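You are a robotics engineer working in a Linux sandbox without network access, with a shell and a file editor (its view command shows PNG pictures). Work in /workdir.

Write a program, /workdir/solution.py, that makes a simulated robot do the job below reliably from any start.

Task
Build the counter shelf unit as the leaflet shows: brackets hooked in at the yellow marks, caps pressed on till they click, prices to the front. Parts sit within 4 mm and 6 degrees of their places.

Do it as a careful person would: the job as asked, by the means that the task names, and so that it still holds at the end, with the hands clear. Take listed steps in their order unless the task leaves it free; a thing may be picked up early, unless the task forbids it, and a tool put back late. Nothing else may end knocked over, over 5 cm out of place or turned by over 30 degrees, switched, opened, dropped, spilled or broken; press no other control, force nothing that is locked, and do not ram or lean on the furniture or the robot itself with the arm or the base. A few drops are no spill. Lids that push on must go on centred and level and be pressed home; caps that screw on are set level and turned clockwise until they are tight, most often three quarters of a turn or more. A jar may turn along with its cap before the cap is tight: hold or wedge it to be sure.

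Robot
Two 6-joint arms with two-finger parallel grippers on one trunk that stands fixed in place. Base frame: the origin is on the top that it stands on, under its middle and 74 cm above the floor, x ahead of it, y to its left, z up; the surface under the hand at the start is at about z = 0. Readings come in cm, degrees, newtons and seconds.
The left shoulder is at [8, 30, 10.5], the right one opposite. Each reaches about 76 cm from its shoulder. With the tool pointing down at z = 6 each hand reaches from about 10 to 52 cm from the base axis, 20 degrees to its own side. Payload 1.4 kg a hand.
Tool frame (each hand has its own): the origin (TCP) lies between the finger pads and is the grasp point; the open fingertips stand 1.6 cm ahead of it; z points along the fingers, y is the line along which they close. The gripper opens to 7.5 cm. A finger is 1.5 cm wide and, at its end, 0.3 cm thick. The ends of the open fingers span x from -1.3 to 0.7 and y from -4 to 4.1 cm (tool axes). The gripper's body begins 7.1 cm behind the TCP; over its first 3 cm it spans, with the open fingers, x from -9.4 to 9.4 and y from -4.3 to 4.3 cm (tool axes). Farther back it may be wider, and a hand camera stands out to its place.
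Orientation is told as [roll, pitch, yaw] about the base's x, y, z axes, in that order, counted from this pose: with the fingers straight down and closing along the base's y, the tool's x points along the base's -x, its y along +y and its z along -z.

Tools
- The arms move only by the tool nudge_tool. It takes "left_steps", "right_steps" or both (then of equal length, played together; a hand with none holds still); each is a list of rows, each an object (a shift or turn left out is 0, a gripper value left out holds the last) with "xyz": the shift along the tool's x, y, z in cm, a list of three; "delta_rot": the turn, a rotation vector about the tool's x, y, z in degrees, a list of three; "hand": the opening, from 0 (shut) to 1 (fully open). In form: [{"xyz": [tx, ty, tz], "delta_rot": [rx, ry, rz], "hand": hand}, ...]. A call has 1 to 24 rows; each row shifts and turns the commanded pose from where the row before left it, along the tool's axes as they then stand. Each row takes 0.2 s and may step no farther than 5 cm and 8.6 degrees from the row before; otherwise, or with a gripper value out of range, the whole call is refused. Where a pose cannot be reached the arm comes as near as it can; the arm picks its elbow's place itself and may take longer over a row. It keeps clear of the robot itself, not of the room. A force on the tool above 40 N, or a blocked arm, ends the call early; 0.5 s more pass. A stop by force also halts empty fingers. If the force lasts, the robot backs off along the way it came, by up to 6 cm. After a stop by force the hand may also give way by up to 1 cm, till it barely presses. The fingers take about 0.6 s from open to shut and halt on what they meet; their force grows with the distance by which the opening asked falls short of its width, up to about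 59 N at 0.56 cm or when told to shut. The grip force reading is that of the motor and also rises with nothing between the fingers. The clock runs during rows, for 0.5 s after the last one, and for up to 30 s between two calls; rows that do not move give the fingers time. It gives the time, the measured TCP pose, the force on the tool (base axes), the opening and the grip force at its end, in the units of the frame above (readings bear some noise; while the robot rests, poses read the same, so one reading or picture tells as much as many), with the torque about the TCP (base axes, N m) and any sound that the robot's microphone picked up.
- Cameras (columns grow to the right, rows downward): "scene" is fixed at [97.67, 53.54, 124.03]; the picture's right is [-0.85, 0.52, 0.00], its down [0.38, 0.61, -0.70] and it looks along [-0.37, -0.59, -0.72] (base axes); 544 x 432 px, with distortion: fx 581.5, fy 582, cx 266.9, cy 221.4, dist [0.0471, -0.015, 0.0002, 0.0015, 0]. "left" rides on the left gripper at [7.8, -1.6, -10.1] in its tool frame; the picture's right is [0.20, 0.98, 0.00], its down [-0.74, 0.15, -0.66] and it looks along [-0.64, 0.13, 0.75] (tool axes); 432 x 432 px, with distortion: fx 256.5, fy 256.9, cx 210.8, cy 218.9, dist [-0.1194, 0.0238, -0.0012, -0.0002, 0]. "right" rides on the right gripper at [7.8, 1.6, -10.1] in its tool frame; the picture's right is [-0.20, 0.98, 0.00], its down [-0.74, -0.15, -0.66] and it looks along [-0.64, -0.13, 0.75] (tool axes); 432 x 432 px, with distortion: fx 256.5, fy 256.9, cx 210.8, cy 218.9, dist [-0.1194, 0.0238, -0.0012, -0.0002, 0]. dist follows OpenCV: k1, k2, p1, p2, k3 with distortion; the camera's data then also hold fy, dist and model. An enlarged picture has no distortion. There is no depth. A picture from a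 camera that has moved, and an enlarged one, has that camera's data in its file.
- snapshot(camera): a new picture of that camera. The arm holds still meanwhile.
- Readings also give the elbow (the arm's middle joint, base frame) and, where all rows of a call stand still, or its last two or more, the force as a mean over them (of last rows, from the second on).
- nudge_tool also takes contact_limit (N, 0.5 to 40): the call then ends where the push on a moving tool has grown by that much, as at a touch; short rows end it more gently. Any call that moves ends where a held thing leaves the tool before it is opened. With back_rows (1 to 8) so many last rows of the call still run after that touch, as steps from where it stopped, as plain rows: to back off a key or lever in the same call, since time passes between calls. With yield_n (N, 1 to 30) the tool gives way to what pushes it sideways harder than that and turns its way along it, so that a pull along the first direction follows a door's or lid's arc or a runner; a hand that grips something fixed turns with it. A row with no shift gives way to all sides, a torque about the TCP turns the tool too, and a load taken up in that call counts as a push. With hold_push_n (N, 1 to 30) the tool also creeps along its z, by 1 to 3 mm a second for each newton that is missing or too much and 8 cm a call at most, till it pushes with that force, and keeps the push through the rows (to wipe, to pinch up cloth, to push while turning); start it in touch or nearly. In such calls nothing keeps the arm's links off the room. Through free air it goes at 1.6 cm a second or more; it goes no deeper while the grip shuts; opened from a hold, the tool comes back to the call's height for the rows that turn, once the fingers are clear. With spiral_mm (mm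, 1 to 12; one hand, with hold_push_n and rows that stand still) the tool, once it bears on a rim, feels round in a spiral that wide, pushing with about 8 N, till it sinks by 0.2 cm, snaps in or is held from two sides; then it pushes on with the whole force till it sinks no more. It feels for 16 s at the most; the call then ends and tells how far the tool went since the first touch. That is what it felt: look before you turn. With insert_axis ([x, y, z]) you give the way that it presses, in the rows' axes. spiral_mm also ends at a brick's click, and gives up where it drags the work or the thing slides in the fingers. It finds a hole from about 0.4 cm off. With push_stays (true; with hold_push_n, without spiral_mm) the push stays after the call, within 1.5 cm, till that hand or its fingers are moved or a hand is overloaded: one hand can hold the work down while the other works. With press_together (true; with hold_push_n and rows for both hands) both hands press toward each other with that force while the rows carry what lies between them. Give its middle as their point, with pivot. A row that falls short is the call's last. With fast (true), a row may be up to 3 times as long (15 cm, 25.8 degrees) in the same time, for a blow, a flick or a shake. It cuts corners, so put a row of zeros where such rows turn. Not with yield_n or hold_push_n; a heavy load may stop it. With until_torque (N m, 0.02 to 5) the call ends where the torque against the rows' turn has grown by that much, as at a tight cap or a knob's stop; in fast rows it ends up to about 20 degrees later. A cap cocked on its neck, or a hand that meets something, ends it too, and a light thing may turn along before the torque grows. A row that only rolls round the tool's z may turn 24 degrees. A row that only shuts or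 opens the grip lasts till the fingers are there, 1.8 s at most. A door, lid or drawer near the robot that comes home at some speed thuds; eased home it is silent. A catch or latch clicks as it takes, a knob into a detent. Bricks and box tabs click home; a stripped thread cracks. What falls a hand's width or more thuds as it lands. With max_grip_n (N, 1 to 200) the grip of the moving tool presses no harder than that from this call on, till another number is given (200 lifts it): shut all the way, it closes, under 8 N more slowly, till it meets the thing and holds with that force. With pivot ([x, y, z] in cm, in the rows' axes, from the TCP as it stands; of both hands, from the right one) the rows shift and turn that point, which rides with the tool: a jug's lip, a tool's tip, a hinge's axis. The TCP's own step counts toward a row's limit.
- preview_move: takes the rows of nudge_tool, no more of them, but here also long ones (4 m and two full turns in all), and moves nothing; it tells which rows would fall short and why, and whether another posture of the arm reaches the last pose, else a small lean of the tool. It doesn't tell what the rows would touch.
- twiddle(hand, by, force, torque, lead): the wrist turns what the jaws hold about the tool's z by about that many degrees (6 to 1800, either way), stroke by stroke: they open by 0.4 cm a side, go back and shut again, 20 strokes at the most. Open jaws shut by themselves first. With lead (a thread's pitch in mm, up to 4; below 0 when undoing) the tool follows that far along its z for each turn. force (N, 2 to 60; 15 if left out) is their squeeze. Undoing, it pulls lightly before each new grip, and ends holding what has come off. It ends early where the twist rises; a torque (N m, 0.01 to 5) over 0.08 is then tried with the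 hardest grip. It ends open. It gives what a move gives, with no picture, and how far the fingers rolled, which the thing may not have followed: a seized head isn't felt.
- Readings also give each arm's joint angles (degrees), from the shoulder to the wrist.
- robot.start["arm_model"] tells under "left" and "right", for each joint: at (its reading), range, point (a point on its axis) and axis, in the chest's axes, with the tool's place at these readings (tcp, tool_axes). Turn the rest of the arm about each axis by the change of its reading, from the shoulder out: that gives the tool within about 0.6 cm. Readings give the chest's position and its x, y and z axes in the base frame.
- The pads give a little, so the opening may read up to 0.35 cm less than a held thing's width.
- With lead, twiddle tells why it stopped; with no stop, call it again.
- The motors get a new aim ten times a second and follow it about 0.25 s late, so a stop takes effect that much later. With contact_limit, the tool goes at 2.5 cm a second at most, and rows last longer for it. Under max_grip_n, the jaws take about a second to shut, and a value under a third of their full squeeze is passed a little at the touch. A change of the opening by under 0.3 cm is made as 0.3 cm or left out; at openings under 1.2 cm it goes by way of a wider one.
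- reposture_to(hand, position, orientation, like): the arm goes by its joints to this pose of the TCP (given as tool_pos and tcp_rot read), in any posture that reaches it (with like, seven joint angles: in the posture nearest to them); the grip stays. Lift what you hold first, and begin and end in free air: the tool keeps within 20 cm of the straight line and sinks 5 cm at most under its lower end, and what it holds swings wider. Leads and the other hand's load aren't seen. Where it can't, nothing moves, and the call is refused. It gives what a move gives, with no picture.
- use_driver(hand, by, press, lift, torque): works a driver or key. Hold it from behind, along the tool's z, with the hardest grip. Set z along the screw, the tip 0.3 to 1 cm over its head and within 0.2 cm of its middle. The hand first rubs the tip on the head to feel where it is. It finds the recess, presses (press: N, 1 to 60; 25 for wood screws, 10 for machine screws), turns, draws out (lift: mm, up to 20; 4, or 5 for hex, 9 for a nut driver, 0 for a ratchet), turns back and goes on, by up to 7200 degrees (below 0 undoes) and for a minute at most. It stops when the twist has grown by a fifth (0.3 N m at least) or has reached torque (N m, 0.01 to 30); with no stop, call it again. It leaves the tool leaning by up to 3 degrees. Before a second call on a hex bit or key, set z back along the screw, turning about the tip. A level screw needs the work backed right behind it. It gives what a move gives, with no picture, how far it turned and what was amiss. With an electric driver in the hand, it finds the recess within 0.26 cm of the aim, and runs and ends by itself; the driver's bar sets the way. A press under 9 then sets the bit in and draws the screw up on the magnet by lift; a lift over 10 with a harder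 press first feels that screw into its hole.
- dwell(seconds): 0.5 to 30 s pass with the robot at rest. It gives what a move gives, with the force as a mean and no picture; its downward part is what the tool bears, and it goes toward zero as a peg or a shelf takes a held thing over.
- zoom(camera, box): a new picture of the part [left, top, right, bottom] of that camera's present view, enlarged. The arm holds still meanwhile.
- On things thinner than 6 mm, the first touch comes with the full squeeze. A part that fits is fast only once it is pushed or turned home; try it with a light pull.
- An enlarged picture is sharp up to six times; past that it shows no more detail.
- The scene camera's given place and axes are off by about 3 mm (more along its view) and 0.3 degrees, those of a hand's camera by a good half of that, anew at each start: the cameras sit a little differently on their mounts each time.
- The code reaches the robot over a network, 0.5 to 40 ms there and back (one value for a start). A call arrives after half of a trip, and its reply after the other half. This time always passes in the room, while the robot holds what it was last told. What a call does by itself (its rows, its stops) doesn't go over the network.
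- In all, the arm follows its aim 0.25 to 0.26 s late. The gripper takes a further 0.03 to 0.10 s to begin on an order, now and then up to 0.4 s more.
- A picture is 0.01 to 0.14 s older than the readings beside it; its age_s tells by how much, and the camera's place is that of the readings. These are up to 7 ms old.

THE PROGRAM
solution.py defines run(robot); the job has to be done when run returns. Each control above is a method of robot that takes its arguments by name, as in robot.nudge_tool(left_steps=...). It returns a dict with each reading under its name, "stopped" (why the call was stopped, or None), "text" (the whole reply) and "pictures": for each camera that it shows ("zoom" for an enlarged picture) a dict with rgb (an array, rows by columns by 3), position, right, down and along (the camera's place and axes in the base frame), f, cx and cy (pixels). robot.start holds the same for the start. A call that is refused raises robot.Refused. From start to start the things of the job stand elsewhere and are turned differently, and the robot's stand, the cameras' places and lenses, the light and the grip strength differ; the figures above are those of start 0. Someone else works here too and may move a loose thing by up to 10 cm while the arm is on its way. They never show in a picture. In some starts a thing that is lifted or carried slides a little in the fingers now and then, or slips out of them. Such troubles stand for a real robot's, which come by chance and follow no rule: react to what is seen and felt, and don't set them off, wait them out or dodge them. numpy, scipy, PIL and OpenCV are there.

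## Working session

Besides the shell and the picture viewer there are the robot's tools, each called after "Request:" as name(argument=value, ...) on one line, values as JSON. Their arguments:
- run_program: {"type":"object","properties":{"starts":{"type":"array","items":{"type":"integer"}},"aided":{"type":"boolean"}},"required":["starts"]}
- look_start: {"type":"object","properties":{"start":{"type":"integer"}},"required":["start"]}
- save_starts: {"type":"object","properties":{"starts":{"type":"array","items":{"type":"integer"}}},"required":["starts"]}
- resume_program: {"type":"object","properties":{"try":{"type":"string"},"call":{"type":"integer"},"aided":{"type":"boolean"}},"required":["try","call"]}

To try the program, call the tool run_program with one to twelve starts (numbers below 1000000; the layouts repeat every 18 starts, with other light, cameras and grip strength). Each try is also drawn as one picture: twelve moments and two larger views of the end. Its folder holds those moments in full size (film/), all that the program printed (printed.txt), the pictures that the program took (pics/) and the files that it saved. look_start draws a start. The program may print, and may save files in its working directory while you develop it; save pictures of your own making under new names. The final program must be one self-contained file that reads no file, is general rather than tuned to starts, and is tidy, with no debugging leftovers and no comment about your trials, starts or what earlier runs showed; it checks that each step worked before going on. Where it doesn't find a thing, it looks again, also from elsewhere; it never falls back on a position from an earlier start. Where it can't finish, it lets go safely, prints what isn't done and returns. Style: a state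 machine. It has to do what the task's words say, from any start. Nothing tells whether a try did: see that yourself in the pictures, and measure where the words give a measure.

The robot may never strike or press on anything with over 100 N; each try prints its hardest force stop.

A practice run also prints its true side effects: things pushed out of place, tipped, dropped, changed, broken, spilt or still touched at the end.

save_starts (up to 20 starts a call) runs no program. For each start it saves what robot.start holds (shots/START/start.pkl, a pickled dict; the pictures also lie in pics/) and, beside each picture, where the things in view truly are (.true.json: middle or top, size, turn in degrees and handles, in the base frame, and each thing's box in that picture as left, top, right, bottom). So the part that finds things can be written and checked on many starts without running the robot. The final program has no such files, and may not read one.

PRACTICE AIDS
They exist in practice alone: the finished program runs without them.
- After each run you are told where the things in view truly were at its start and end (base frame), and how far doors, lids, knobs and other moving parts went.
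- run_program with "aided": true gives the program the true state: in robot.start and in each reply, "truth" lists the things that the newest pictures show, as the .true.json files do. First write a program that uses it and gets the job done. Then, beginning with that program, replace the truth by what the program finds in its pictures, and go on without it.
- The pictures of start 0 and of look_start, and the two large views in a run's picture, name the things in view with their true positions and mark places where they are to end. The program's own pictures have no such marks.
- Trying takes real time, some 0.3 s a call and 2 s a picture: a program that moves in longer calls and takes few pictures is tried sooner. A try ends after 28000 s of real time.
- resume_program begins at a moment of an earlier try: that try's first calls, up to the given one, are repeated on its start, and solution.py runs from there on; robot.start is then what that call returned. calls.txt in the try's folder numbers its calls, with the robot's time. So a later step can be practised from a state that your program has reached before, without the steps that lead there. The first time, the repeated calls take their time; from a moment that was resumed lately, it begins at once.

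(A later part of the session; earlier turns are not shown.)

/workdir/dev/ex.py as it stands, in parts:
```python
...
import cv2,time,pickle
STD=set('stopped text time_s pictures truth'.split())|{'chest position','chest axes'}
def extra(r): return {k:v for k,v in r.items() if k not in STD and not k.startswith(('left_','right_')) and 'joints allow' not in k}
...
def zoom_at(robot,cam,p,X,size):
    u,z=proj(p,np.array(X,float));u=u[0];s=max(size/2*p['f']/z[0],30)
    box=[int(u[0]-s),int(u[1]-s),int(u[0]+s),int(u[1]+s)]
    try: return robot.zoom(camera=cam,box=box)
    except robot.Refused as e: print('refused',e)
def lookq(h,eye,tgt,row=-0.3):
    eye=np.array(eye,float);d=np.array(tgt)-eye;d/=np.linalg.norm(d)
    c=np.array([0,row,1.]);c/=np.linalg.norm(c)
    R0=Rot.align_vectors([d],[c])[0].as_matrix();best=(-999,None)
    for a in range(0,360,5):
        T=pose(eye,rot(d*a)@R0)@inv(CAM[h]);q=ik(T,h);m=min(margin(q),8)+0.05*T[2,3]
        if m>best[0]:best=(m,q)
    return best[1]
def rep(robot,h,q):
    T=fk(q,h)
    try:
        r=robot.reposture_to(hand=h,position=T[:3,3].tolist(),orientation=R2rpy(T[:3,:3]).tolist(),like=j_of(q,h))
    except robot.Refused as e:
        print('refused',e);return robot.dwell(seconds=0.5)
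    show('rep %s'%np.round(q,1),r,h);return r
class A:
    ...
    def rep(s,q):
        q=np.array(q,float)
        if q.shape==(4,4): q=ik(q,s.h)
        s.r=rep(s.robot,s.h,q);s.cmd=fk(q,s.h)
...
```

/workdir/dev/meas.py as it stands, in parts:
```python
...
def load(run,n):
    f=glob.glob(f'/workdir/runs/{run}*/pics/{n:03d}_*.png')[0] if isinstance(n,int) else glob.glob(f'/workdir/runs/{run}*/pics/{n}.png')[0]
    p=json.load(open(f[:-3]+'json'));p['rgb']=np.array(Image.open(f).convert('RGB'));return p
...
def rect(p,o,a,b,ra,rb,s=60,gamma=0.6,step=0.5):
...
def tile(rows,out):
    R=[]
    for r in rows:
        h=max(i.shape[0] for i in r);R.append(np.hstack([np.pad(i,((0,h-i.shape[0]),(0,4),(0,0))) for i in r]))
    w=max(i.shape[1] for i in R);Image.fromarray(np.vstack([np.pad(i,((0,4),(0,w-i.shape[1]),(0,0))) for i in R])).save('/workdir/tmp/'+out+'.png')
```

View /workdir/tmp/a.png

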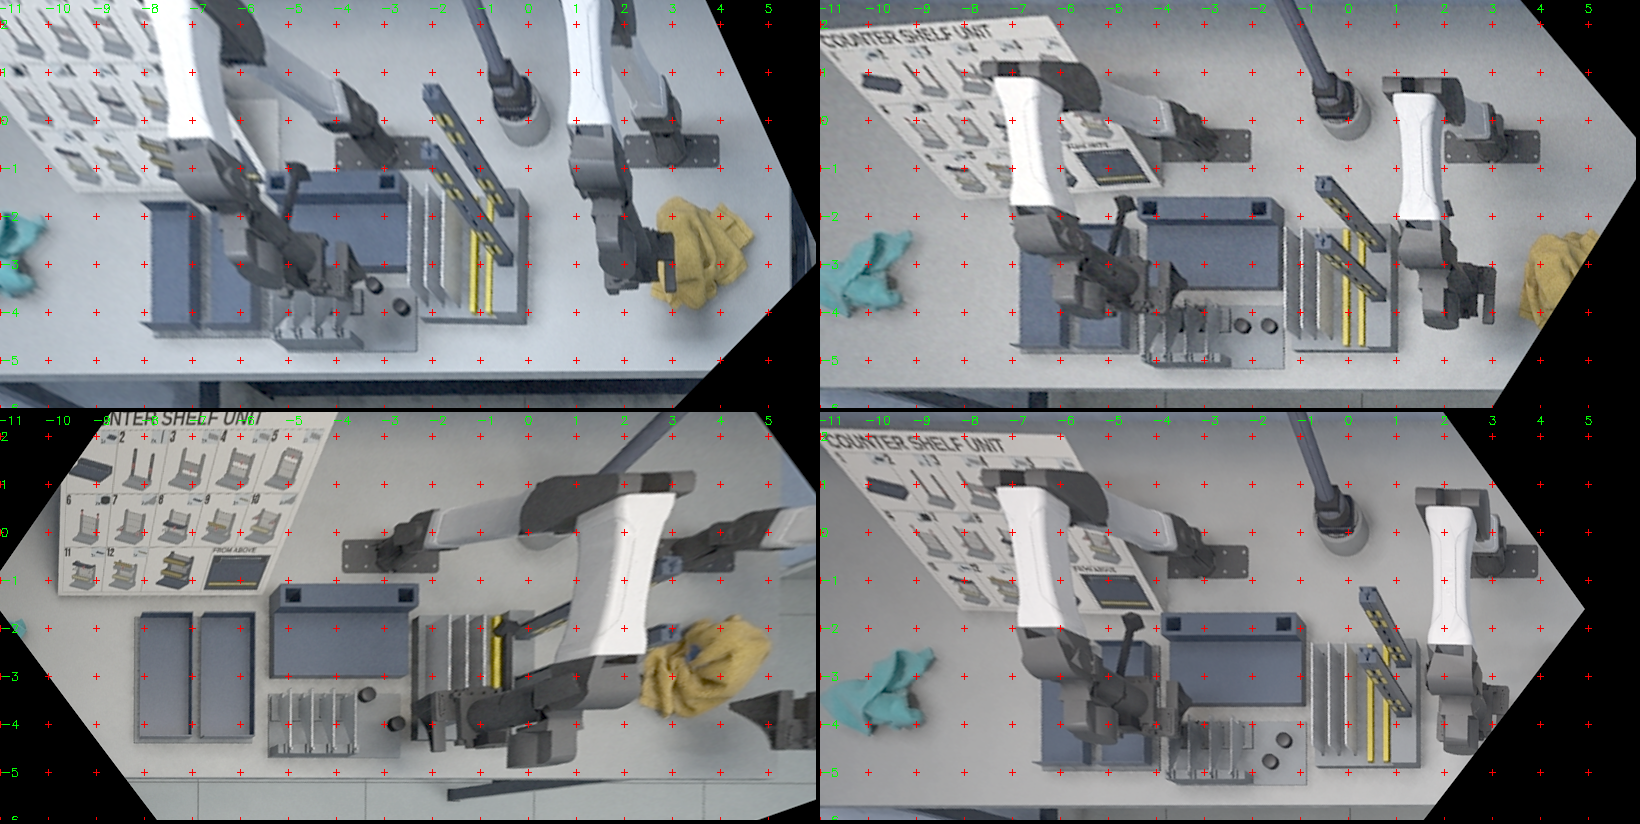

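```bash
cd /workdir; cat > solution.py <<'E'
import sys,os,time
sys.path.insert(0,'/workdir/dev')
from ex import *
def run(robot):
    a=A(robot,'right');l=A(robot,'left')
    l.rep([0,-20,80,70,0,0])
    a.rep([0,0,90,30,0,0])
    l.rep(lookq('left',(22,28,34),(14,-30,26),-0.42))
    p=robot.snapshot(camera='left')['pictures']['left']
    zoom_at(robot,'left',p,(12,-30,25),46)
    zoom_at(robot,'left',p,(20,-30,40),36)
    a.rep([-106,0,90,30,0,0])
    zoom_at(robot,'left',p,(12,-30,25),46)
E
```

```text
(no output)
```

Request:
run_program(starts=[0], aided=true)

```text
start 0: the program ran to its end; ended at 5 s after 9 calls; force stops 0; side effects: shelf unit leaflet is still touched; picture: runs/008_start0/film.png
truly, at the start (base frame, cm): shelf unit base middle [32.8, -36.5, 2.6], turned 90.0 degrees; slotted upright middle [43.5, -1.8, 13.9], turned 90.0 degrees; slotted upright middle [33.5, -1.8, 13.9], turned 90.0 degrees; back panel middle [41.5, -18.9, 3.9], turned 180.0 degrees; back panel middle [41.5, -15.6, 3.9], turned 180.0 degrees; back panel middle [41.5, -12.3, 3.9], turned 180.0 degrees; shelf bracket middle [50.9, -48.2, 3.5], turned 90.0 degrees; shelf bracket middle [50.9, -44.0, 3.5], turned 90.0 degrees; small shelf middle [41.5, -71.7, 2.3], turned 180.0 degrees; price rail middle [41.5, -9.0, 1.7], turned -180.0 degrees; shelf bracket middle [50.9, -39.8, 3.5], turned 90.0 degrees; shelf bracket middle [50.9, -35.6, 3.5], turned 90.0 degrees; small shelf middle [41.5, -59.3, 2.3], turned -180.0 degrees; price rail middle [41.5, -5.8, 1.7], turned -180.0 degrees; post cap middle [52.5, -31.6, 1.3], turned 1.0 degrees; post cap middle [47.6, -26.4, 1.3], turned -16.0 degrees
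truly, at the end (base frame, cm): shelf unit base middle [32.8, -36.5, 2.6], turned 90.0 degrees; slotted upright middle [43.5, -1.8, 13.9], turned 90.0 degrees; slotted upright middle [33.5, -1.8, 13.9], turned 90.0 degrees; back panel middle [41.5, -18.9, 3.9], turned 180.0 degrees; back panel middle [41.5, -15.6, 3.9], turned 180.0 degrees; back panel middle [41.5, -12.3, 3.9], turned 180.0 degrees; shelf bracket middle [50.9, -48.2, 3.5], turned 90.0 degrees; shelf bracket middle [50.9, -44.0, 3.5], turned 90.0 degrees; small shelf middle [41.5, -71.7, 2.3], turned 180.0 degrees; price rail middle [41.5, -9.0, 1.7], turned -180.0 degrees; shelf bracket middle [50.9, -39.8, 3.5], turned 90.0 degrees; shelf bracket middle [50.9, -35.6, 3.5], turned 90.0 degrees; small shelf middle [41.5, -59.3, 2.3], turned -180.0 degrees; price rail middle [41.5, -5.8, 1.7], turned -180.0 degrees; post cap middle [52.5, -31.6, 1.3], turned 1.0 degrees; post cap middle [47.6, -26.4, 1.3], turned -16.0 degrees
rep [  0. -20.  80.  70.   0.   0.] 1.3 [32.49, 29.8, 34.32] [-0.4, -50.6, 0.3] [-0.1, -0.5, 0.2] [-0.4, -20.5, 79.6, 70.3, -0.1, -0.4] 7.49 None {}
rep [ 0.  0. 90. 30.  0.  0.] 2.3 [51.22, -29.71, 27.76] [0.3, -61.2, 0.0] [0.3, -0.1, 0.5] [0.4, -0.3, 89.6, 29.5, 0.1, 0.2] 7.49 None {}
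refused it found no way there; nothing moved
refused 3534 is not a number from 0 to 432
refused 153177 is not a number from 0 to 432
rep [-106.    0.   90.   30.    0.    0.] 5.2 [-6.14, -73.2, 27.24] [-0.4, -60.2, -104.7] [1.5, 2.0, -0.2] [-105.9, -0.6, 90.3, 30.1, -0.6, -0.6] 7.49 None {}
refused 3534 is not a number from 0 to 432
```

```bash
cd /workdir/dev; cat > t.py <<'E'
from meas import *
X,Y,Z=np.eye(3)
fs=sorted(glob.glob('/workdir/runs/008*/pics/*zoom.png'));print(fs)
P=[load('008',f.split('/')[-1][:-4]) for f in fs]
tile([[rect(P[0],(8,-30,10.5),X*5,Z*5,(-3,7),(-2.4,8),80,step=1),rect(P[-1],(5.5,-32,10.5),Rz(-16)@X*5,Z*5,(-3,4),(-2.4,8),80,step=1)]],'a')
E
python3 t.py
```

```text
[]Traceback (most recent call last):
  File "/workdir/dev/t.py", line 5, in <module>
    tile([[rect(P[0],(8,-30,10.5),X*5,Z*5,(-3,7),(-2.4,8),80,step=1),rect(P[-1],(5.5,-32,10.5),Rz(-16)@X*5,Z*5,(-3,4),(-2.4,8),80,step=1)]],'a')
                ~^^^
IndexError: list index out of range
```

View /workdir/tmp/a.png

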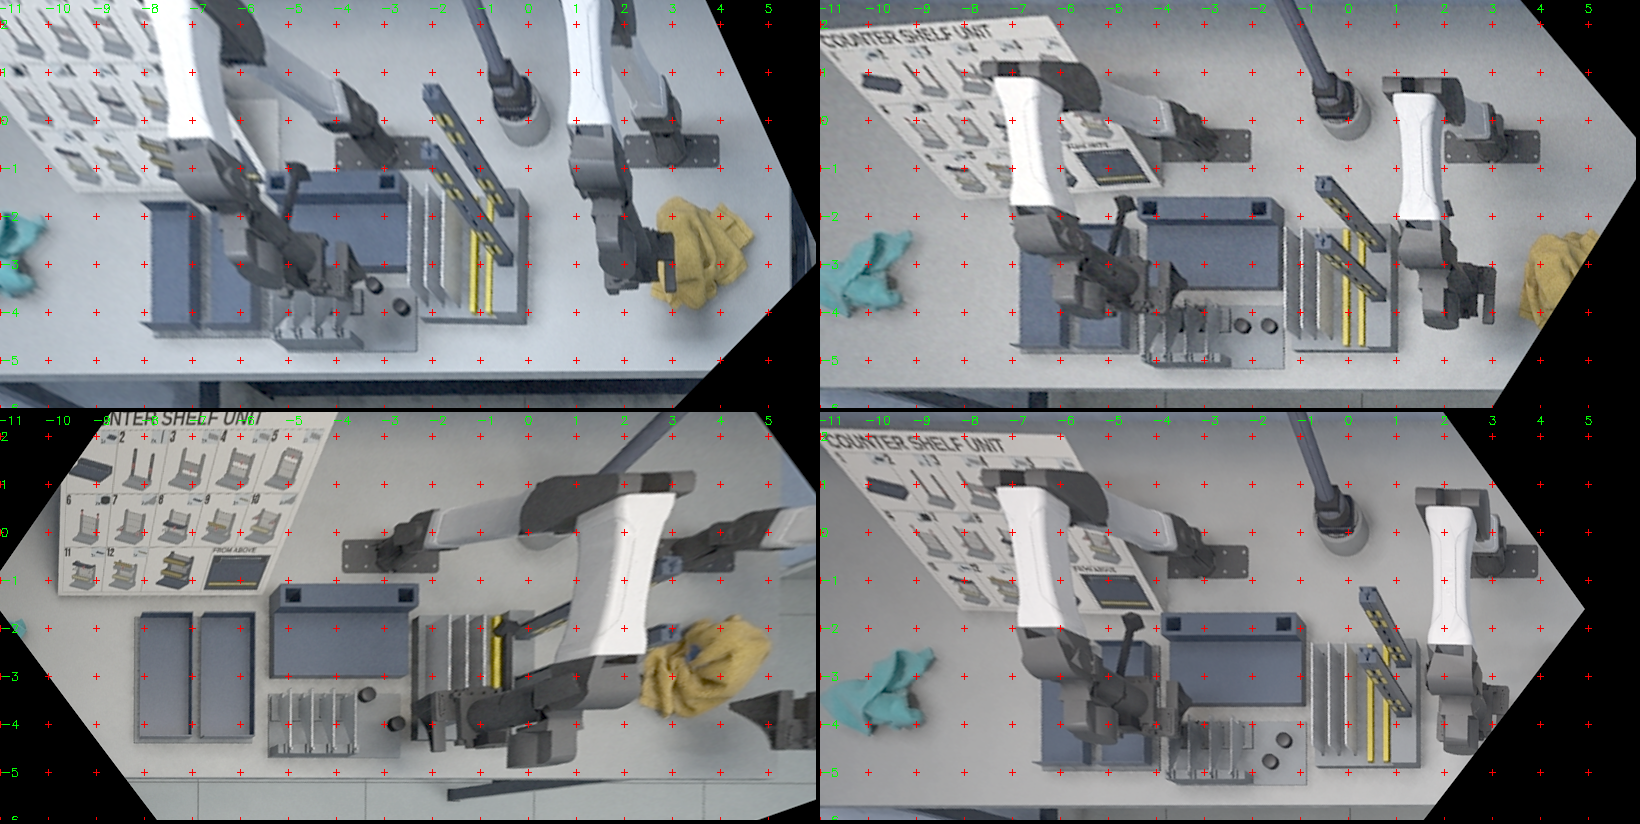

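```bash
cd /workdir && ls . dev runs shots/0 shots/0/pics && cat dev/kin.py dev/ex.py
```

```text
.:
dev
mont.py
pics
runs
shots
solution.py
start0
tmp

dev:
T2.npy
__pycache__
ex.py
f_22.8_-36.5.pkl
f_22.8_-41.5.pkl
f_27.8_-21.5.pkl
f_27.8_-26.5.pkl
f_27.8_-31.5.pkl
f_27.8_-36.5.pkl
f_32.8_-36.5.pkl
feas.py
kin.py
kin0.py
meas.py
o0
o1
t.py

runs:
002_start1
003_start3
004_start2
005_start2
006_start0
007_start12
008_start0

shots/0:
pics
start.pkl

shots/0/pics:
000_left.json
000_left.png
000_left.true.json
000_right.json
000_right.png
000_right.true.json
000_scene.json
000_scene.png
000_scene.true.json
import numpy as np
from scipy.spatial.transform import Rotation as Rot
def Rx(a): a=np.radians(a);c,s=np.cos(a),np.sin(a);return np.array([[1,0,0],[0,c,-s],[0,s,c]])
def Ry(a): a=np.radians(a);c,s=np.cos(a),np.sin(a);return np.array([[c,0,s],[0,1,0],[-s,0,c]])
def Rz(a): a=np.radians(a);c,s=np.cos(a),np.sin(a);return np.array([[c,-s,0],[s,c,0],[0,0,1]])
DOWN=np.diag([-1.,1,-1])
def pose(p=(0,0,0),R=None):
    T=np.eye(4);T[:3,3]=p
    if R is not None:T[:3,:3]=R
    return T
def inv(T):
    return pose(-T[:3,:3].T@T[:3,3],T[:3,:3].T)
def rv(R): return Rot.from_matrix(R).as_rotvec(degrees=True)
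def rot(v): return Rot.from_rotvec(np.array(v,float),degrees=True).as_matrix()
def rpy2R(r): return Rz(r[2])@Ry(r[1])@Rx(r[0])@DOWN
def R2rpy(R): return Rot.from_matrix(R@DOWN).as_euler('xyz',degrees=True)
SIDE={'right':-1,'left':1}
LO=np.array([-148,-88,2,-88,-88,-118.]);HI=np.array([148,118,175,88,88,118.])
def q_of(r,h):
    j=r[h+'_joint angles'];s=-SIDE[h]
    return np.array([s*j[0],j[1],j[3],j[4],s*(j[5]-90),s*j[6]])
def j_of(q,h):
    s=-SIDE[h];return [float(v) for v in [s*q[0],q[1],0,q[2],q[3],s*q[4]+90,s*q[5]]]
def frames(q,h):
    F=[pose((6,30*SIDE[h],10.5),Rz(q[0]))]
    F.append(F[-1]@pose((2,0,0),Ry(q[1])))
    F.append(F[-1]@pose((0,0,26.4),Ry(q[2])))
    F.append(F[-1]@pose((-6,0,24.5),Ry(q[3])))
    F.append(F[-1]@pose((0,0,7.4),Rx(q[4])))
    F.append(F[-1]@pose((0,0,0),Rz(q[5])))
    F.append(F[-1]@pose((4.4,0,16.63)))
    return F
def fk(q,h): return frames(q,h)[-1]
L1=26.4;L2=np.hypot(6,24.5);KINK=np.degrees(np.arctan2(6,24.5))
def ik(T,h,back=False):
    W=T[:3,3]-T[:3,:3]@(4.4,0,16.63)-(6,30*SIDE[h],10.5)
    q1=np.degrees(np.arctan2(W[1],W[0]));r=np.hypot(W[0],W[1])
    if back: q1=(q1+360)%360-180;r=-r
    R=Rz(-q1)@T[:3,:3]
    q5=np.degrees(np.arcsin(np.clip(-R[1,2],-1,1)));ph=np.degrees(np.arctan2(R[0,2],R[2,2]));q6=np.degrees(np.arctan2(R[1,0],R[1,1]))
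    ph=(ph+45)%360-45
    a=r-2-7.4*np.sin(np.radians(ph));b=W[2]-7.4*np.cos(np.radians(ph))
    c=(a*a+b*b-L1**2-L2**2)/(2*L1*L2)
    if abs(c)>1: return None
    e=np.arccos(c)
    q2=np.degrees(np.arctan2(a,b)-np.arctan2(L2*np.sin(e),L1+L2*np.cos(e)))
    q3=np.degrees(e)+KINK
    return np.array([q1,q2,q3,ph-q2-q3,q5,q6])
def margin(q):
    if q is None: return -999
    return min((q-LO).min(),(HI-q).min())
def tool(r,h): return pose(r[h+'_tool_pos'],rpy2R(r[h+'_tcp_rot']))
def orth(M):
    u,_,v=np.linalg.svd(M);return u@v
CAM={"right":pose((7.77,1.61,-10.1),orth(np.array([[-0.2029,0.9792,0],[-0.7385,-0.153,-0.6567],[-0.643,-0.1332,0.7542]]).T)),
     "left":pose((7.77,-1.61,-10.1),orth(np.array([[0.2029,0.9792,0],[-0.7385,0.153,-0.6567],[-0.643,0.1332,0.7542]]).T))}
def campose(p): return pose(p['position'],orth(np.array([p['right'],p['down'],p['along']]).T))
from kin import *
import cv2,time,pickle
STD=set('stopped text time_s pictures truth'.split())|{'chest position','chest axes'}
def extra(r): return {k:v for k,v in r.items() if k not in STD and not k.startswith(('left_','right_')) and 'joints allow' not in k}
def show(tag,r,h='right'):
    print(tag,r['time_s'],r[h+'_tool_pos'],r[h+'_tcp_rot'],r[h+'_contact_force'],q_of(r,h).round(1).tolist(),r[h+'_opening'],r['stopped'],extra(r))
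def proj(p,X):
    T=inv(campose(p));x=np.atleast_2d(X)@T[:3,:3].T+T[:3,3];u=x[:,:2]/x[:,2:]
    if p.get('dist') is not None:
        k=p['dist'];r2=(u**2).sum(1,keepdims=True);u=u*(1+k[0]*r2+k[1]*r2**2)
    return u*(p['f'],p.get('fy',p['f']))+(p['cx'],p['cy']),x[:,2]
def zoom_at(robot,cam,p,X,size):
    u,z=proj(p,np.array(X,float));u=u[0];s=max(size/2*p['f']/z[0],30)
    box=[int(u[0]-s),int(u[1]-s),int(u[0]+s),int(u[1]+s)]
    try: return robot.zoom(camera=cam,box=box)
    except robot.Refused as e: print('refused',e)
def lookq(h,eye,tgt,row=-0.3):
    eye=np.array(eye,float);d=np.array(tgt)-eye;d/=np.linalg.norm(d)
    c=np.array([0,row,1.]);c/=np.linalg.norm(c)
    R0=Rot.align_vectors([d],[c])[0].as_matrix();best=(-999,None)
    for a in range(0,360,5):
        T=pose(eye,rot(d*a)@R0)@inv(CAM[h]);q=ik(T,h);m=min(margin(q),8)+0.05*T[2,3]
        if m>best[0]:best=(m,q)
    return best[1]
def rep(robot,h,q):
    T=fk(q,h)
    try:
        r=robot.reposture_to(hand=h,position=T[:3,3].tolist(),orientation=R2rpy(T[:3,:3]).tolist(),like=j_of(q,h))
    except robot.Refused as e:
        print('refused',e);return robot.dwell(seconds=0.5)
    show('rep %s'%np.round(q,1),r,h);return r
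class A:
    def __init__(s,robot,h): s.robot=robot;s.h=h;s.cmd=None;s.r=robot.start
    def rep(s,q):
        q=np.array(q,float)
        if q.shape==(4,4): q=ik(q,s.h)
        s.r=rep(s.robot,s.h,q);s.cmd=fk(q,s.h)
    def go(s,T,step=2.0,ang=6,hold=0,tag='go',**kw):
        D=inv(s.cmd)@T;w=rv(D[:3,:3]);n=int(max(np.linalg.norm(D[:3,3])/step,np.linalg.norm(w)/ang))+1
        Ts=[pose(D[:3,3]*k/n,rot(w*k/n)) for k in range(n+1)]
        rows=[]
        for a,b in zip(Ts,Ts[1:]):
            d=inv(a)@b;rows.append({'xyz':d[:3,3].tolist(),'delta_rot':rv(d[:3,:3]).tolist()})
        rows+=[{}]*hold
        for k in range(0,len(rows),24): s.r=s.robot.nudge_tool(**{s.h+'_steps':rows[k:k+24]},**kw)
        s.cmd=T;show('%s %s m%.0f'%(tag,T[:3,3].round(1),margin(ik(T,s.h))),s.r,s.h);return s.r
    def grip(s,v,**kw):
        s.r=s.robot.nudge_tool(**{s.h+'_steps':[{'hand':v}]},**kw);show('grip',s.r,s.h);print(s.r[s.h+'_grasp_force'])
```

View /workdir/start0/pics/000_scene.png

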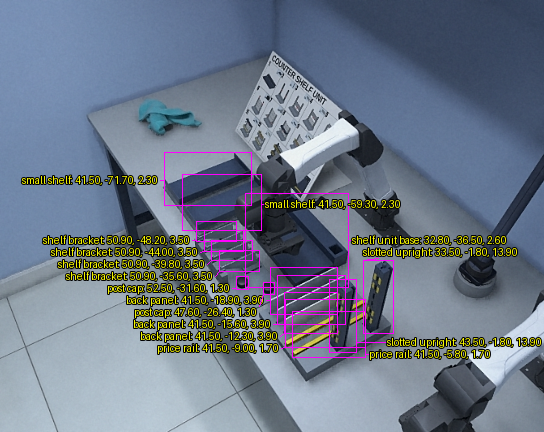

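```bash
cd /workdir && cat dev/feas.py dev/meas.py && cat shots/0/pics/000_scene.true.json | head -c 6000
```

```text
from kin import *
np.set_printoptions(precision=1,suppress=True,linewidth=170)
def axrot(ax,a):
    a=np.radians(a);c,s=np.cos(a),np.sin(a);M=np.zeros(np.shape(a)+(4,4));M[...,3,3]=1;M[...,ax,ax]=1
    i,j=(ax+1)%3,(ax+2)%3;M[...,i,i]=c;M[...,j,j]=c;M[...,j,i]=s;M[...,i,j]=-s;return M
OFF=[None,(2,0,0),(0,0,26.4),(-6,0,24.5),(0,0,7.4),(0,0,0)];AX=[2,1,1,1,0,2]
def framesB(q,h='right'):
    F=[];T=pose((6,30*SIDE[h],10.5))
    for i in range(6):
        if i:T=T@pose(OFF[i])
        T=T@axrot(AX[i],q[...,i]);F.append(T)
    F.append(T@pose((4.4,0,16.63)));return F
def ikB(T,h='right',back=False):
    W=T[...,:3,3]-T[...,:3,:3]@np.array((4.4,0,16.63))-(6,30*SIDE[h],10.5)
    q1=np.degrees(np.arctan2(W[...,1],W[...,0]));r=np.hypot(W[...,0],W[...,1])
    if back: q1=(q1+360)%360-180;r=-r
    R=axrot(2,-q1)@T
    q5=np.degrees(np.arcsin(np.clip(-R[...,1,2],-1,1)));ph=np.degrees(np.arctan2(R[...,0,2],R[...,2,2]));q6=np.degrees(np.arctan2(R[...,1,0],R[...,1,1]))
    ph=(ph+45)%360-45
    a=r-2-7.4*np.sin(np.radians(ph));b=W[...,2]-7.4*np.cos(np.radians(ph))
    c=(a*a+b*b-L1**2-L2**2)/(2*L1*L2);e=np.arccos(np.clip(c,-1,1))
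    q2=np.degrees(np.arctan2(a,b)-np.arctan2(L2*np.sin(e),L1+L2*np.cos(e)));q3=np.degrees(e)+KINK
    return np.stack([q1,q2,q3,ph-q2-q3,q5,q6],-1)
LO2=LO.copy();LO2[2]=25
def marginB(q): return np.minimum(q-LO2,HI-q).min(-1)
def line(a,b,r,n): return np.c_[np.linspace(a,b,n),np.full(n,r)]
def spheres(op):
    S={1:np.r_[line((0,0,0),(0,0,0),4.6,1),line((0,0,5),(0,0,21),3.1,7),line((0,-1.5,26.4),(0,1.5,26.4),3.8,2)],
       2:np.r_[line((-3,0,1),(-6,0,4),3.5,2),line((-6,0,7),(-6,0,20),2.9,6),line((-6,-1.5,24.5),(-6,1.5,24.5),3.3,2)],
       3:np.r_[line((0,0,3),(0,0,3),3.3,1),line((-4.5,0,7.4),(-6.5,0,7.4),3.2,2)],
       4:line((0,0,-0.5),(0,0,6),3.1,4)}
    t=[line((-1,0.5,-11.5),(6.5,1.5,-11),0.7,7),line((8.4,1.7,-10.9),(8.4,1.7,-10.9),1.6,1)]
    for x in (-8.4,-5.7,-3,-0.4): t.append(line((x,-3.4,-7.6),(x,3.4,-7.6),1.3,4))
    for s in (-1,1):
        y=op/2
        t+=[line((-8.4,s*(y+1.3),-5.9),(-0.6,s*(y+1.4),-5.9),1.3,5),line((-3.6,s*(y+1),-3.8),(-0.4,s*(y+1),-3.8),1.05,3),line((-1.9,s*(y+.6),-2),(-0.1,s*(y+.6),-2),0.7,2)]
    S[6]=np.concatenate(t);return S
def box(T,lo,hi): lo,hi=np.array(lo,float),np.array(hi,float);return (inv(T@pose((lo+hi)/2)),(hi-lo)/2)
def clear(q,boxes,op,h='right'):
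    F=framesB(q,h);S=spheres(op)
    P=np.concatenate([s[:,:3]@F[k][:,:3,:3].transpose(0,2,1)+F[k][:,None,:3,3] for k,s in S.items()],1);r=np.concatenate([s[:,3] for s in S.values()])
    d=(P[...,2]-r).min(1)
    for Ti,hf in boxes:
        e=np.abs(P@Ti[:3,:3].T+Ti[:3,3])-hf
        d=np.minimum(d,(np.linalg.norm(np.maximum(e,0),axis=-1)-r).min(1))
    n=len(S[1]);m=len(S[6])
    d=np.minimum(d,(np.linalg.norm(P[:,:n,None]-P[:,None,-m:],axis=-1)-r[:n,None]-r[None,-m:]).min((1,2))-1)
    return d
def grasps(pts,yaws,tilts):
    G=[];I=[]
    for p in pts:
        for y in yaws:
            for t in tilts: G.append(pose(p,Rz(y)@Ry(-t)@DOWN));I.append((*p,y,t))
    return np.array(G),np.array(I)
def score(Ts,G,boxes,op,h='right'):
    s=np.full(len(G),3.0);Q=[ikB(T@G,h) for T in Ts]
    for q in Q: s=np.minimum(s,marginB(q)/3)
    for q in Q:
        k=s>0
        if k.any(): s[k]=np.minimum(s[k],clear(q[k],boxes,op,h))
    return s
up=lambda z,x=0:pose((x,0,z))
GU=grasps([(0,0,z) for z in (12,16,20,24)],(0,90,180,270),range(-90,91,10))
GP=grasps([(0,y,6.3) for y in (-6,-3,0,3,6)],(90,270),range(-60,61,5))
GC=grasps([(0,0,1.9)],range(0,360,15),range(-45,46,5))
GB=grasps([(x,0,-0.2) for x in (5,7,9,10.3)],(0,180),range(-70,61,5))
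GS=grasps([(4.9,y,2.4) for y in (-6,-3,0,3,6)],(90,270),range(-50,51,5))
def kit(B0):
    K=pose((*B0,0))
    return K,dict(rack=[box(K,(-3.6,15.8,0),(21.2,37.4,2)),box(K,(-3.6,32.2,0),(21.2,37.4,4.4))],
     pan=[box(K,(-1.5,y-.15,0),(18.9,y+.15,7.4)) for y in (17.6,20.9,24.2)],
     ups=[box(K,(x-1.3,33.3,0),(x+1.3,36.1,27.3)) for x in (0.7,10.7)],
     tray=[box(K,(11.5,-13.8,0),(24.6,13.1,.4))],br=[box(K,(12,y-.15,0),(24.2,y+.15,5.8)) for y in (-11.7,-7.5,-3.3,.9)],
     sh=[box(K,(-4.4,-41.8,0),(21.7,-17.2,3.9))],
     room=[box(np.eye(4),(-2,-2,0),(2,2,90)),box(np.eye(4),(-5,-5,0),(5,5,10)),box(np.eye(4),(2,-34,0),(10,-26,5))])
def study(B0,B,verbose=False,which=None):
    K,E=kit(B0);res={}
    unit=[box(B,(-8.5,-13.5,0),(8.5,13.5,2.5)),box(B,(-8.5,-13.5,0),(-4.1,13.5,5.1))]
    fix=E['rack']+E['tray']+E['room']
    def do(name,GI,picks,places,pb,qb,op,free=False):
        if which and name[0] not in which: return
        G,I=GI
        b=score(places,G,qb,op)
        best=(-9,)
        for P in picks:
            a=score(P,G,pb,op)
            if free:
                M=np.minimum(a[:,None],b[None])-free(I)
                i,j=np.unravel_index(M.argmax(),M.shape);c=(M[i,j],I[i],I[j],a[i],b[j])
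            else:
                s=np.minimum(a,b)-0.02*np.abs(I[:,1])-0.001*np.abs(I[:,4]);i=s.argmax();c=(s[i],I[i],a.max(),b.max())
            if c[0]>best[0]:best=c
        res[name]=best[0]
        if verbose: print(name,*[np.round(x,1) for x in best])
    for k,y in enumerate((-11,11)):
        P=[[K@pose((x,34.7,.4))@up(z) for z in (0,8)] for x in (0.7,10.7)]
        Q=[B@pose((-6.3,y,.5))@up(z) for z in (0,6)]
        o=fix+E['pan']+E['br']+E['sh']+unit[:2]
        do('U%d'%k,GU,P,Q,o,o,5)
        unit.append(box(B,(-7.7,y-1.5,0),(-4.9,y+1.5,28.1)))
    for k,y in enumerate((17.6,20.9,24.2)):
        if k!=1:
          P=[[K@pose((8.7,y,.4),Rz(a))@up(z) for z in (0,8)] for a in (90,270)]
          Q=[B@pose((-7.06,0,z)) for z in (5.1+7*k,20,28)]
          do('P%d'%k,GP,P,Q,fix+E['br']+E['sh']+unit,fix+E['br']+E['sh']+unit[:4],1.5)
    unit.append(box(B,(-7.2,-11,0),(-6.9,11,26.1)))
    for k,y in enumerate((-11,11)):
        P=[[K@pose((20.1,6.5,.4))@up(z) for z in (0,6)]]
        do('C%d'%k,GC,P,[B@pose((-6.3,y,z)) for z in (26.5,28.5)],fix+E['br']+E['sh']+unit,fix+unit,4,free=lambda I:9*(I[:,None,4]!=I[None,:,4]))
    for t,z in enumerate((10.8,22.8)):
        for k,y in enumerate((-11,11)):
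            P=[[K@pose((13.1,yy,5.8))@up(zz) for zz in (0,6)] for yy in (-11.7,.9)]
            do('B%d%d'%(t,k),GB,P,[B@pose((-5,y,z)),B@pose((-3,y,z+1))],fix+E['sh']+unit,fix+E['sh']+E['br']+unit,1.5,free=lambda I:9*(I[:,None,3]!=I[None,:,3])+9*(I[:,None,0]!=I[None,:,0])+0.01*np.abs(I[:,None,4]-I[None,:,4]))
        for y in (-11,11): unit.append(box(B,(-5,y-.15,z-3),(6,y+.15,z+.6)))
        P=[[K@pose((8.7,(-35.2,-22.8)[t],1.5),Rz(90))@up(zz) for zz in (0,5)]]
        do('S%d'%t,GS,P,[B@pose((.3,0,z+d)) for d in (0,2)],fix+E['sh']+E['br']+unit,fix+unit,1.5)
        unit.append(box(B,(-4.8,-12.4,z),(5.4,12.4,z+2.4)))
        P=[[K@pose((8.7,(27.5,30.7)[1-t]-4.9,1.5),Rz(90))@up(zz) for zz in (0,5)]]
        do('R%d'%t,GS,P,[B@pose((.3,0,z+d)) for d in (1.2,4.2)],fix+E['sh']+E['br']+unit,fix+unit,2)
    return res
def fits(B0,B,m=0.5):
    K,E=kit(B0)
    u=np.linspace(-1,1,28);o=np.r_[np.c_[u,u*0+1],np.c_[u,u*0-1],np.c_[u*0+1,u],np.c_[u*0-1,u]]*(8.5,13.5)
    P=np.c_[o,np.full(len(o),.2)]@B[:3,:3].T+B[:3,3];d=9
    for Ti,hf in E['rack']+E['tray']+E['sh']+E['room']+[box(np.eye(4),(2.4,-40,0),(9.6,-20,.4))]:
        e=np.abs(P@Ti[:3,:3].T+Ti[:3,3])-hf;d=min(d,np.linalg.norm(np.maximum(e,0),axis=-1).min())
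    return d>m
if __name__=='__main__':
    import time
    for B0 in [(22.8,-41.5),(22.8,-36.5),(27.8,-36.5),(27.8,-21.5),(32.8,-36.5)]:
        t=time.time();print('==',B0);study(B0,pose((*B0,0)),True);print(time.time()-t)
from ex import *
import json,glob
from PIL import Image
from scipy.optimize import least_squares
np.set_printoptions(precision=2,suppress=True,linewidth=160)
def load(run,n):
    f=glob.glob(f'/workdir/runs/{run}*/pics/{n:03d}_*.png')[0] if isinstance(n,int) else glob.glob(f'/workdir/runs/{run}*/pics/{n}.png')[0]
    p=json.load(open(f[:-3]+'json'));p['rgb']=np.array(Image.open(f).convert('RGB'));return p
def setpose(p,T):
    p=dict(p);p['position']=T[:3,3];p['right'],p['down'],p['along']=T[:3,:3].T;return p
def back(p,u,ax,v):
    T=campose(p);d=T[:3,:3]@[(u[0]-p['cx'])/p['f'],(u[1]-p['cy'])/p.get('fy',p['f']),1]
    return T[:3,3]+d*(v-T[ax,3])/d[ax]
def rect(p,o,a,b,ra,rb,s=60,gamma=0.6,step=0.5):
    A=np.arange(ra[0],ra[1],1/s);B=np.arange(rb[1],rb[0],-1/s)
    X=np.array(o)+A[None,:,None]*np.array(a)+B[:,None,None]*np.array(b)
    u,_=proj(p,X.reshape(-1,3));u=u.reshape(len(B),len(A),2).astype(np.float32)
    im=cv2.remap(p['rgb'],u[...,0],u[...,1],cv2.INTER_CUBIC);im=(255*(im/255.)**gamma).astype(np.uint8)
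    for v in np.arange(np.ceil(ra[0]/step)*step,ra[1],step):
        for w in np.arange(np.ceil(rb[0]/step)*step,rb[1],step):
            x,y=int(round((v-ra[0])*s)),int(round((rb[1]-w)*s));k=3 if v%1==0 and w%1==0 else 1
            cv2.line(im,(x-k,y),(x+k,y),(255,0,0));cv2.line(im,(x,y-k),(x,y+k),(255,0,0))
    for v in np.arange(np.ceil(ra[0]),ra[1]): cv2.putText(im,'%d'%v,(int((v-ra[0])*s)-4,12),0,0.4,(0,255,0))
    for w in np.arange(np.ceil(rb[0]),rb[1]): cv2.putText(im,'%d'%w,(0,int((rb[1]-w)*s)+4),0,0.4,(0,255,0))
    return im
def tile(rows,out):
    R=[]
    for r in rows:
        h=max(i.shape[0] for i in r);R.append(np.hstack([np.pad(i,((0,h-i.shape[0]),(0,4),(0,0))) for i in r]))
    w=max(i.shape[1] for i in R);Image.fromarray(np.vstack([np.pad(i,((0,4),(0,w-i.shape[1]),(0,0))) for i in R])).save('/workdir/tmp/'+out+'.png')
{"time_s": 0.0, "things": [{"name": "shelf unit base", "centre": [32.8, -36.5, 2.6], "size": [27.0, 17.0, 5.1], "yaw": 90.0, "tilt": 0, "foot_top_z": [0.0, 5.1], "box": [245, 193, 348, 287]}, {"name": "slotted upright", "centre": [43.5, -1.8, 13.9], "size": [2.8, 2.6, 26.9], "yaw": 90.0, "tilt": 0, "foot_top_z": [0.4, 27.3], "box": [329, 279, 356, 352]}, {"name": "slotted upright", "centre": [33.5, -1.8, 13.9], "size": [2.8, 2.6, 26.9], "yaw": 90.0, "tilt": 0, "foot_top_z": [0.4, 27.3], "box": [363, 260, 393, 333]}, {"name": "back panel", "centre": [41.5, -18.9, 3.9], "size": [20.4, 0.3, 7.0], "yaw": 180.0, "tilt": 0, "foot_top_z": [0.4, 7.4], "box": [270, 267, 337, 314]}, {"name": "back panel", "centre": [41.5, -15.6, 3.9], "size": [20.4, 0.3, 7.0], "yaw": 180.0, "tilt": 0, "foot_top_z": [0.4, 7.4], "box": [277, 275, 345, 324]}, {"name": "back panel", "centre": [41.5, -12.3, 3.9], "size": [20.4, 0.3, 7.0], "yaw": 180.0, "tilt": 0, "foot_top_z":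 [0.4, 7.4], "box": [284, 292, 337, 333]}, {"name": "shelf bracket", "centre": [50.9, -48.2, 3.5], "size": [0.3, 12.1, 5.8], "yaw": 90.0, "tilt": 0, "foot_top_z": [0.6, 6.4], "box": [196, 221, 236, 241]}, {"name": "shelf bracket", "centre": [50.9, -44.0, 3.5], "size": [0.3, 12.1, 5.8], "yaw": 90.0, "tilt": 0, "foot_top_z": [0.6, 6.4], "box": [204, 230, 243, 251]}, {"name": "small shelf", "centre": [41.5, -71.7, 2.3], "size": [24.8, 10.2, 3.3], "yaw": 180.0, "tilt": 0, "foot_top_z": [0.6, 3.9], "box": [164, 152, 251, 205]}, {"name": "price rail", "centre": [41.5, -9.0, 1.7], "size": [23.6, 1.0, 2.6], "yaw": -180.0, "tilt": 0, "foot_top_z": [0.4, 3.0], "box": [285, 299, 365, 347]}, {"name": "shelf bracket", "centre": [50.9, -39.8, 3.5], "size": [0.3, 12.1, 5.8], "yaw": 90.0, "tilt": 0, "foot_top_z": [0.6, 6.4], "box": [211, 240, 252, 260]}, {"name": "shelf bracket", "centre": [50.9, -35.6, 3.5], "size": [0.3, 12.1, 5.8], "yaw": 90.0, "tilt": 0, "foot_top_z": [0.6, 6.4], "box": [219, 250, 259, 271]}, {"name": "small shelf", "centre": [41.5, -59.3, 2.3], "size": [24.8, 10.2, 3.3], "yaw": -180.0, "tilt": 0, "foot_top_z": [0.6, 3.9], "box": [182, 174, 261, 230]}, {"name": "price rail", "centre": [41.5, -5.8, 1.7], "size": [23.6, 1.0, 2.6], "yaw": -180.0, "tilt": 0, "foot_top_z": [0.4, 3.0], "box": [292, 311, 365, 357]}, {"name": "post cap", "centre": [52.5, -31.6, 1.3], "size": [3.0, 3.0, 1.6], "yaw": 1.0, "tilt": 0, "foot_top_z": [0.5, 2.1], "box": [236, 276, 248, 289]}, {"name": "post cap", "centre": [47.6, -26.4, 1.3], "size": [3.0, 3.0, 1.6], "yaw": -16.0, "tilt": 0, "foot_top_z": [0.5, 2.1], "box": [263, 282, 274, 294]}]}
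```

```bash
cd /workdir && for d in runs/*; do echo $d $(ls $d/pics | grep png | tr '\n' ' '); done; cat mont.py; ls tmp
```

```text
runs/002_start1 000_left.png 000_right.png 000_scene.png
runs/003_start3 000_left.png 000_right.png 000_scene.png 001_zoom.png 002_zoom.png 003_zoom.png 004_zoom.png 005_zoom.png 006_zoom.png 007_zoom.png 008_zoom.png 009_zoom.png 010_zoom.png
runs/004_start2 000_left.png 000_right.png 000_scene.png 043_right.png 044_zoom.png 045_zoom.png 046_zoom.png
runs/005_start2 000_left.png 000_right.png 000_scene.png 001_zoom.png 004_zoom.png 005_zoom.png 006_zoom.png 007_zoom.png 008_zoom.png 009_zoom.png 010_zoom.png 011_zoom.png 012_zoom.png 013_zoom.png 014_zoom.png 015_zoom.png 016_zoom.png 017_zoom.png 018_zoom.png 019_zoom.png 021_left.png 022_zoom.png 025_left.png 026_zoom.png 027_zoom.png 028_zoom.png 030_left.png 033_right.png 035_zoom.png 036_zoom.png 038_right.png 039_zoom.png 040_zoom.png 042_right.png 043_zoom.png 044_zoom.png 047_zoom.png 050_zoom.png
runs/006_start0 000_left.png 000_right.png 000_scene.png 002_right.png 004_right.png 006_right.png 010_right.png 011_zoom.png 015_right.png 016_zoom.png
runs/007_start12 000_left.png 000_right.png 000_scene.png 005_left.png 006_zoom.png 009_zoom.png 010_right.png 012_right.png 014_zoom.png 015_right.png
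runs/008_start0 000_left.png 000_right.png 000_scene.png 005_left.png
import sys
from PIL import Image, ImageDraw
def mont(files,out,cols=3,scale=1.0):
    ims=[Image.open(f).convert('RGB') for f in files]
    w=int(max(i.width for i in ims)*scale);h=int(max(i.height for i in ims)*scale)
    rows=(len(ims)+cols-1)//cols
    W=Image.new('RGB',(w*cols,h*rows))
    d=ImageDraw.Draw(W)
    for k,i in enumerate(ims):
        if scale!=1: i=i.resize((int(i.width*scale),int(i.height*scale)),Image.LANCZOS)
        W.paste(i,(w*(k%cols),h*(k//cols)))
        d.text((w*(k%cols)+3,h*(k//cols)+3),files[k].split('/')[-1][:-4],fill=(255,0,0))
    W.save(out)
if __name__=='__main__':
    mont(sys.argv[4:],sys.argv[1],int(sys.argv[2]),float(sys.argv[3]))
a.png
b.png
c.png
d.png
sc0.png
sc1.png
sc2.png
```

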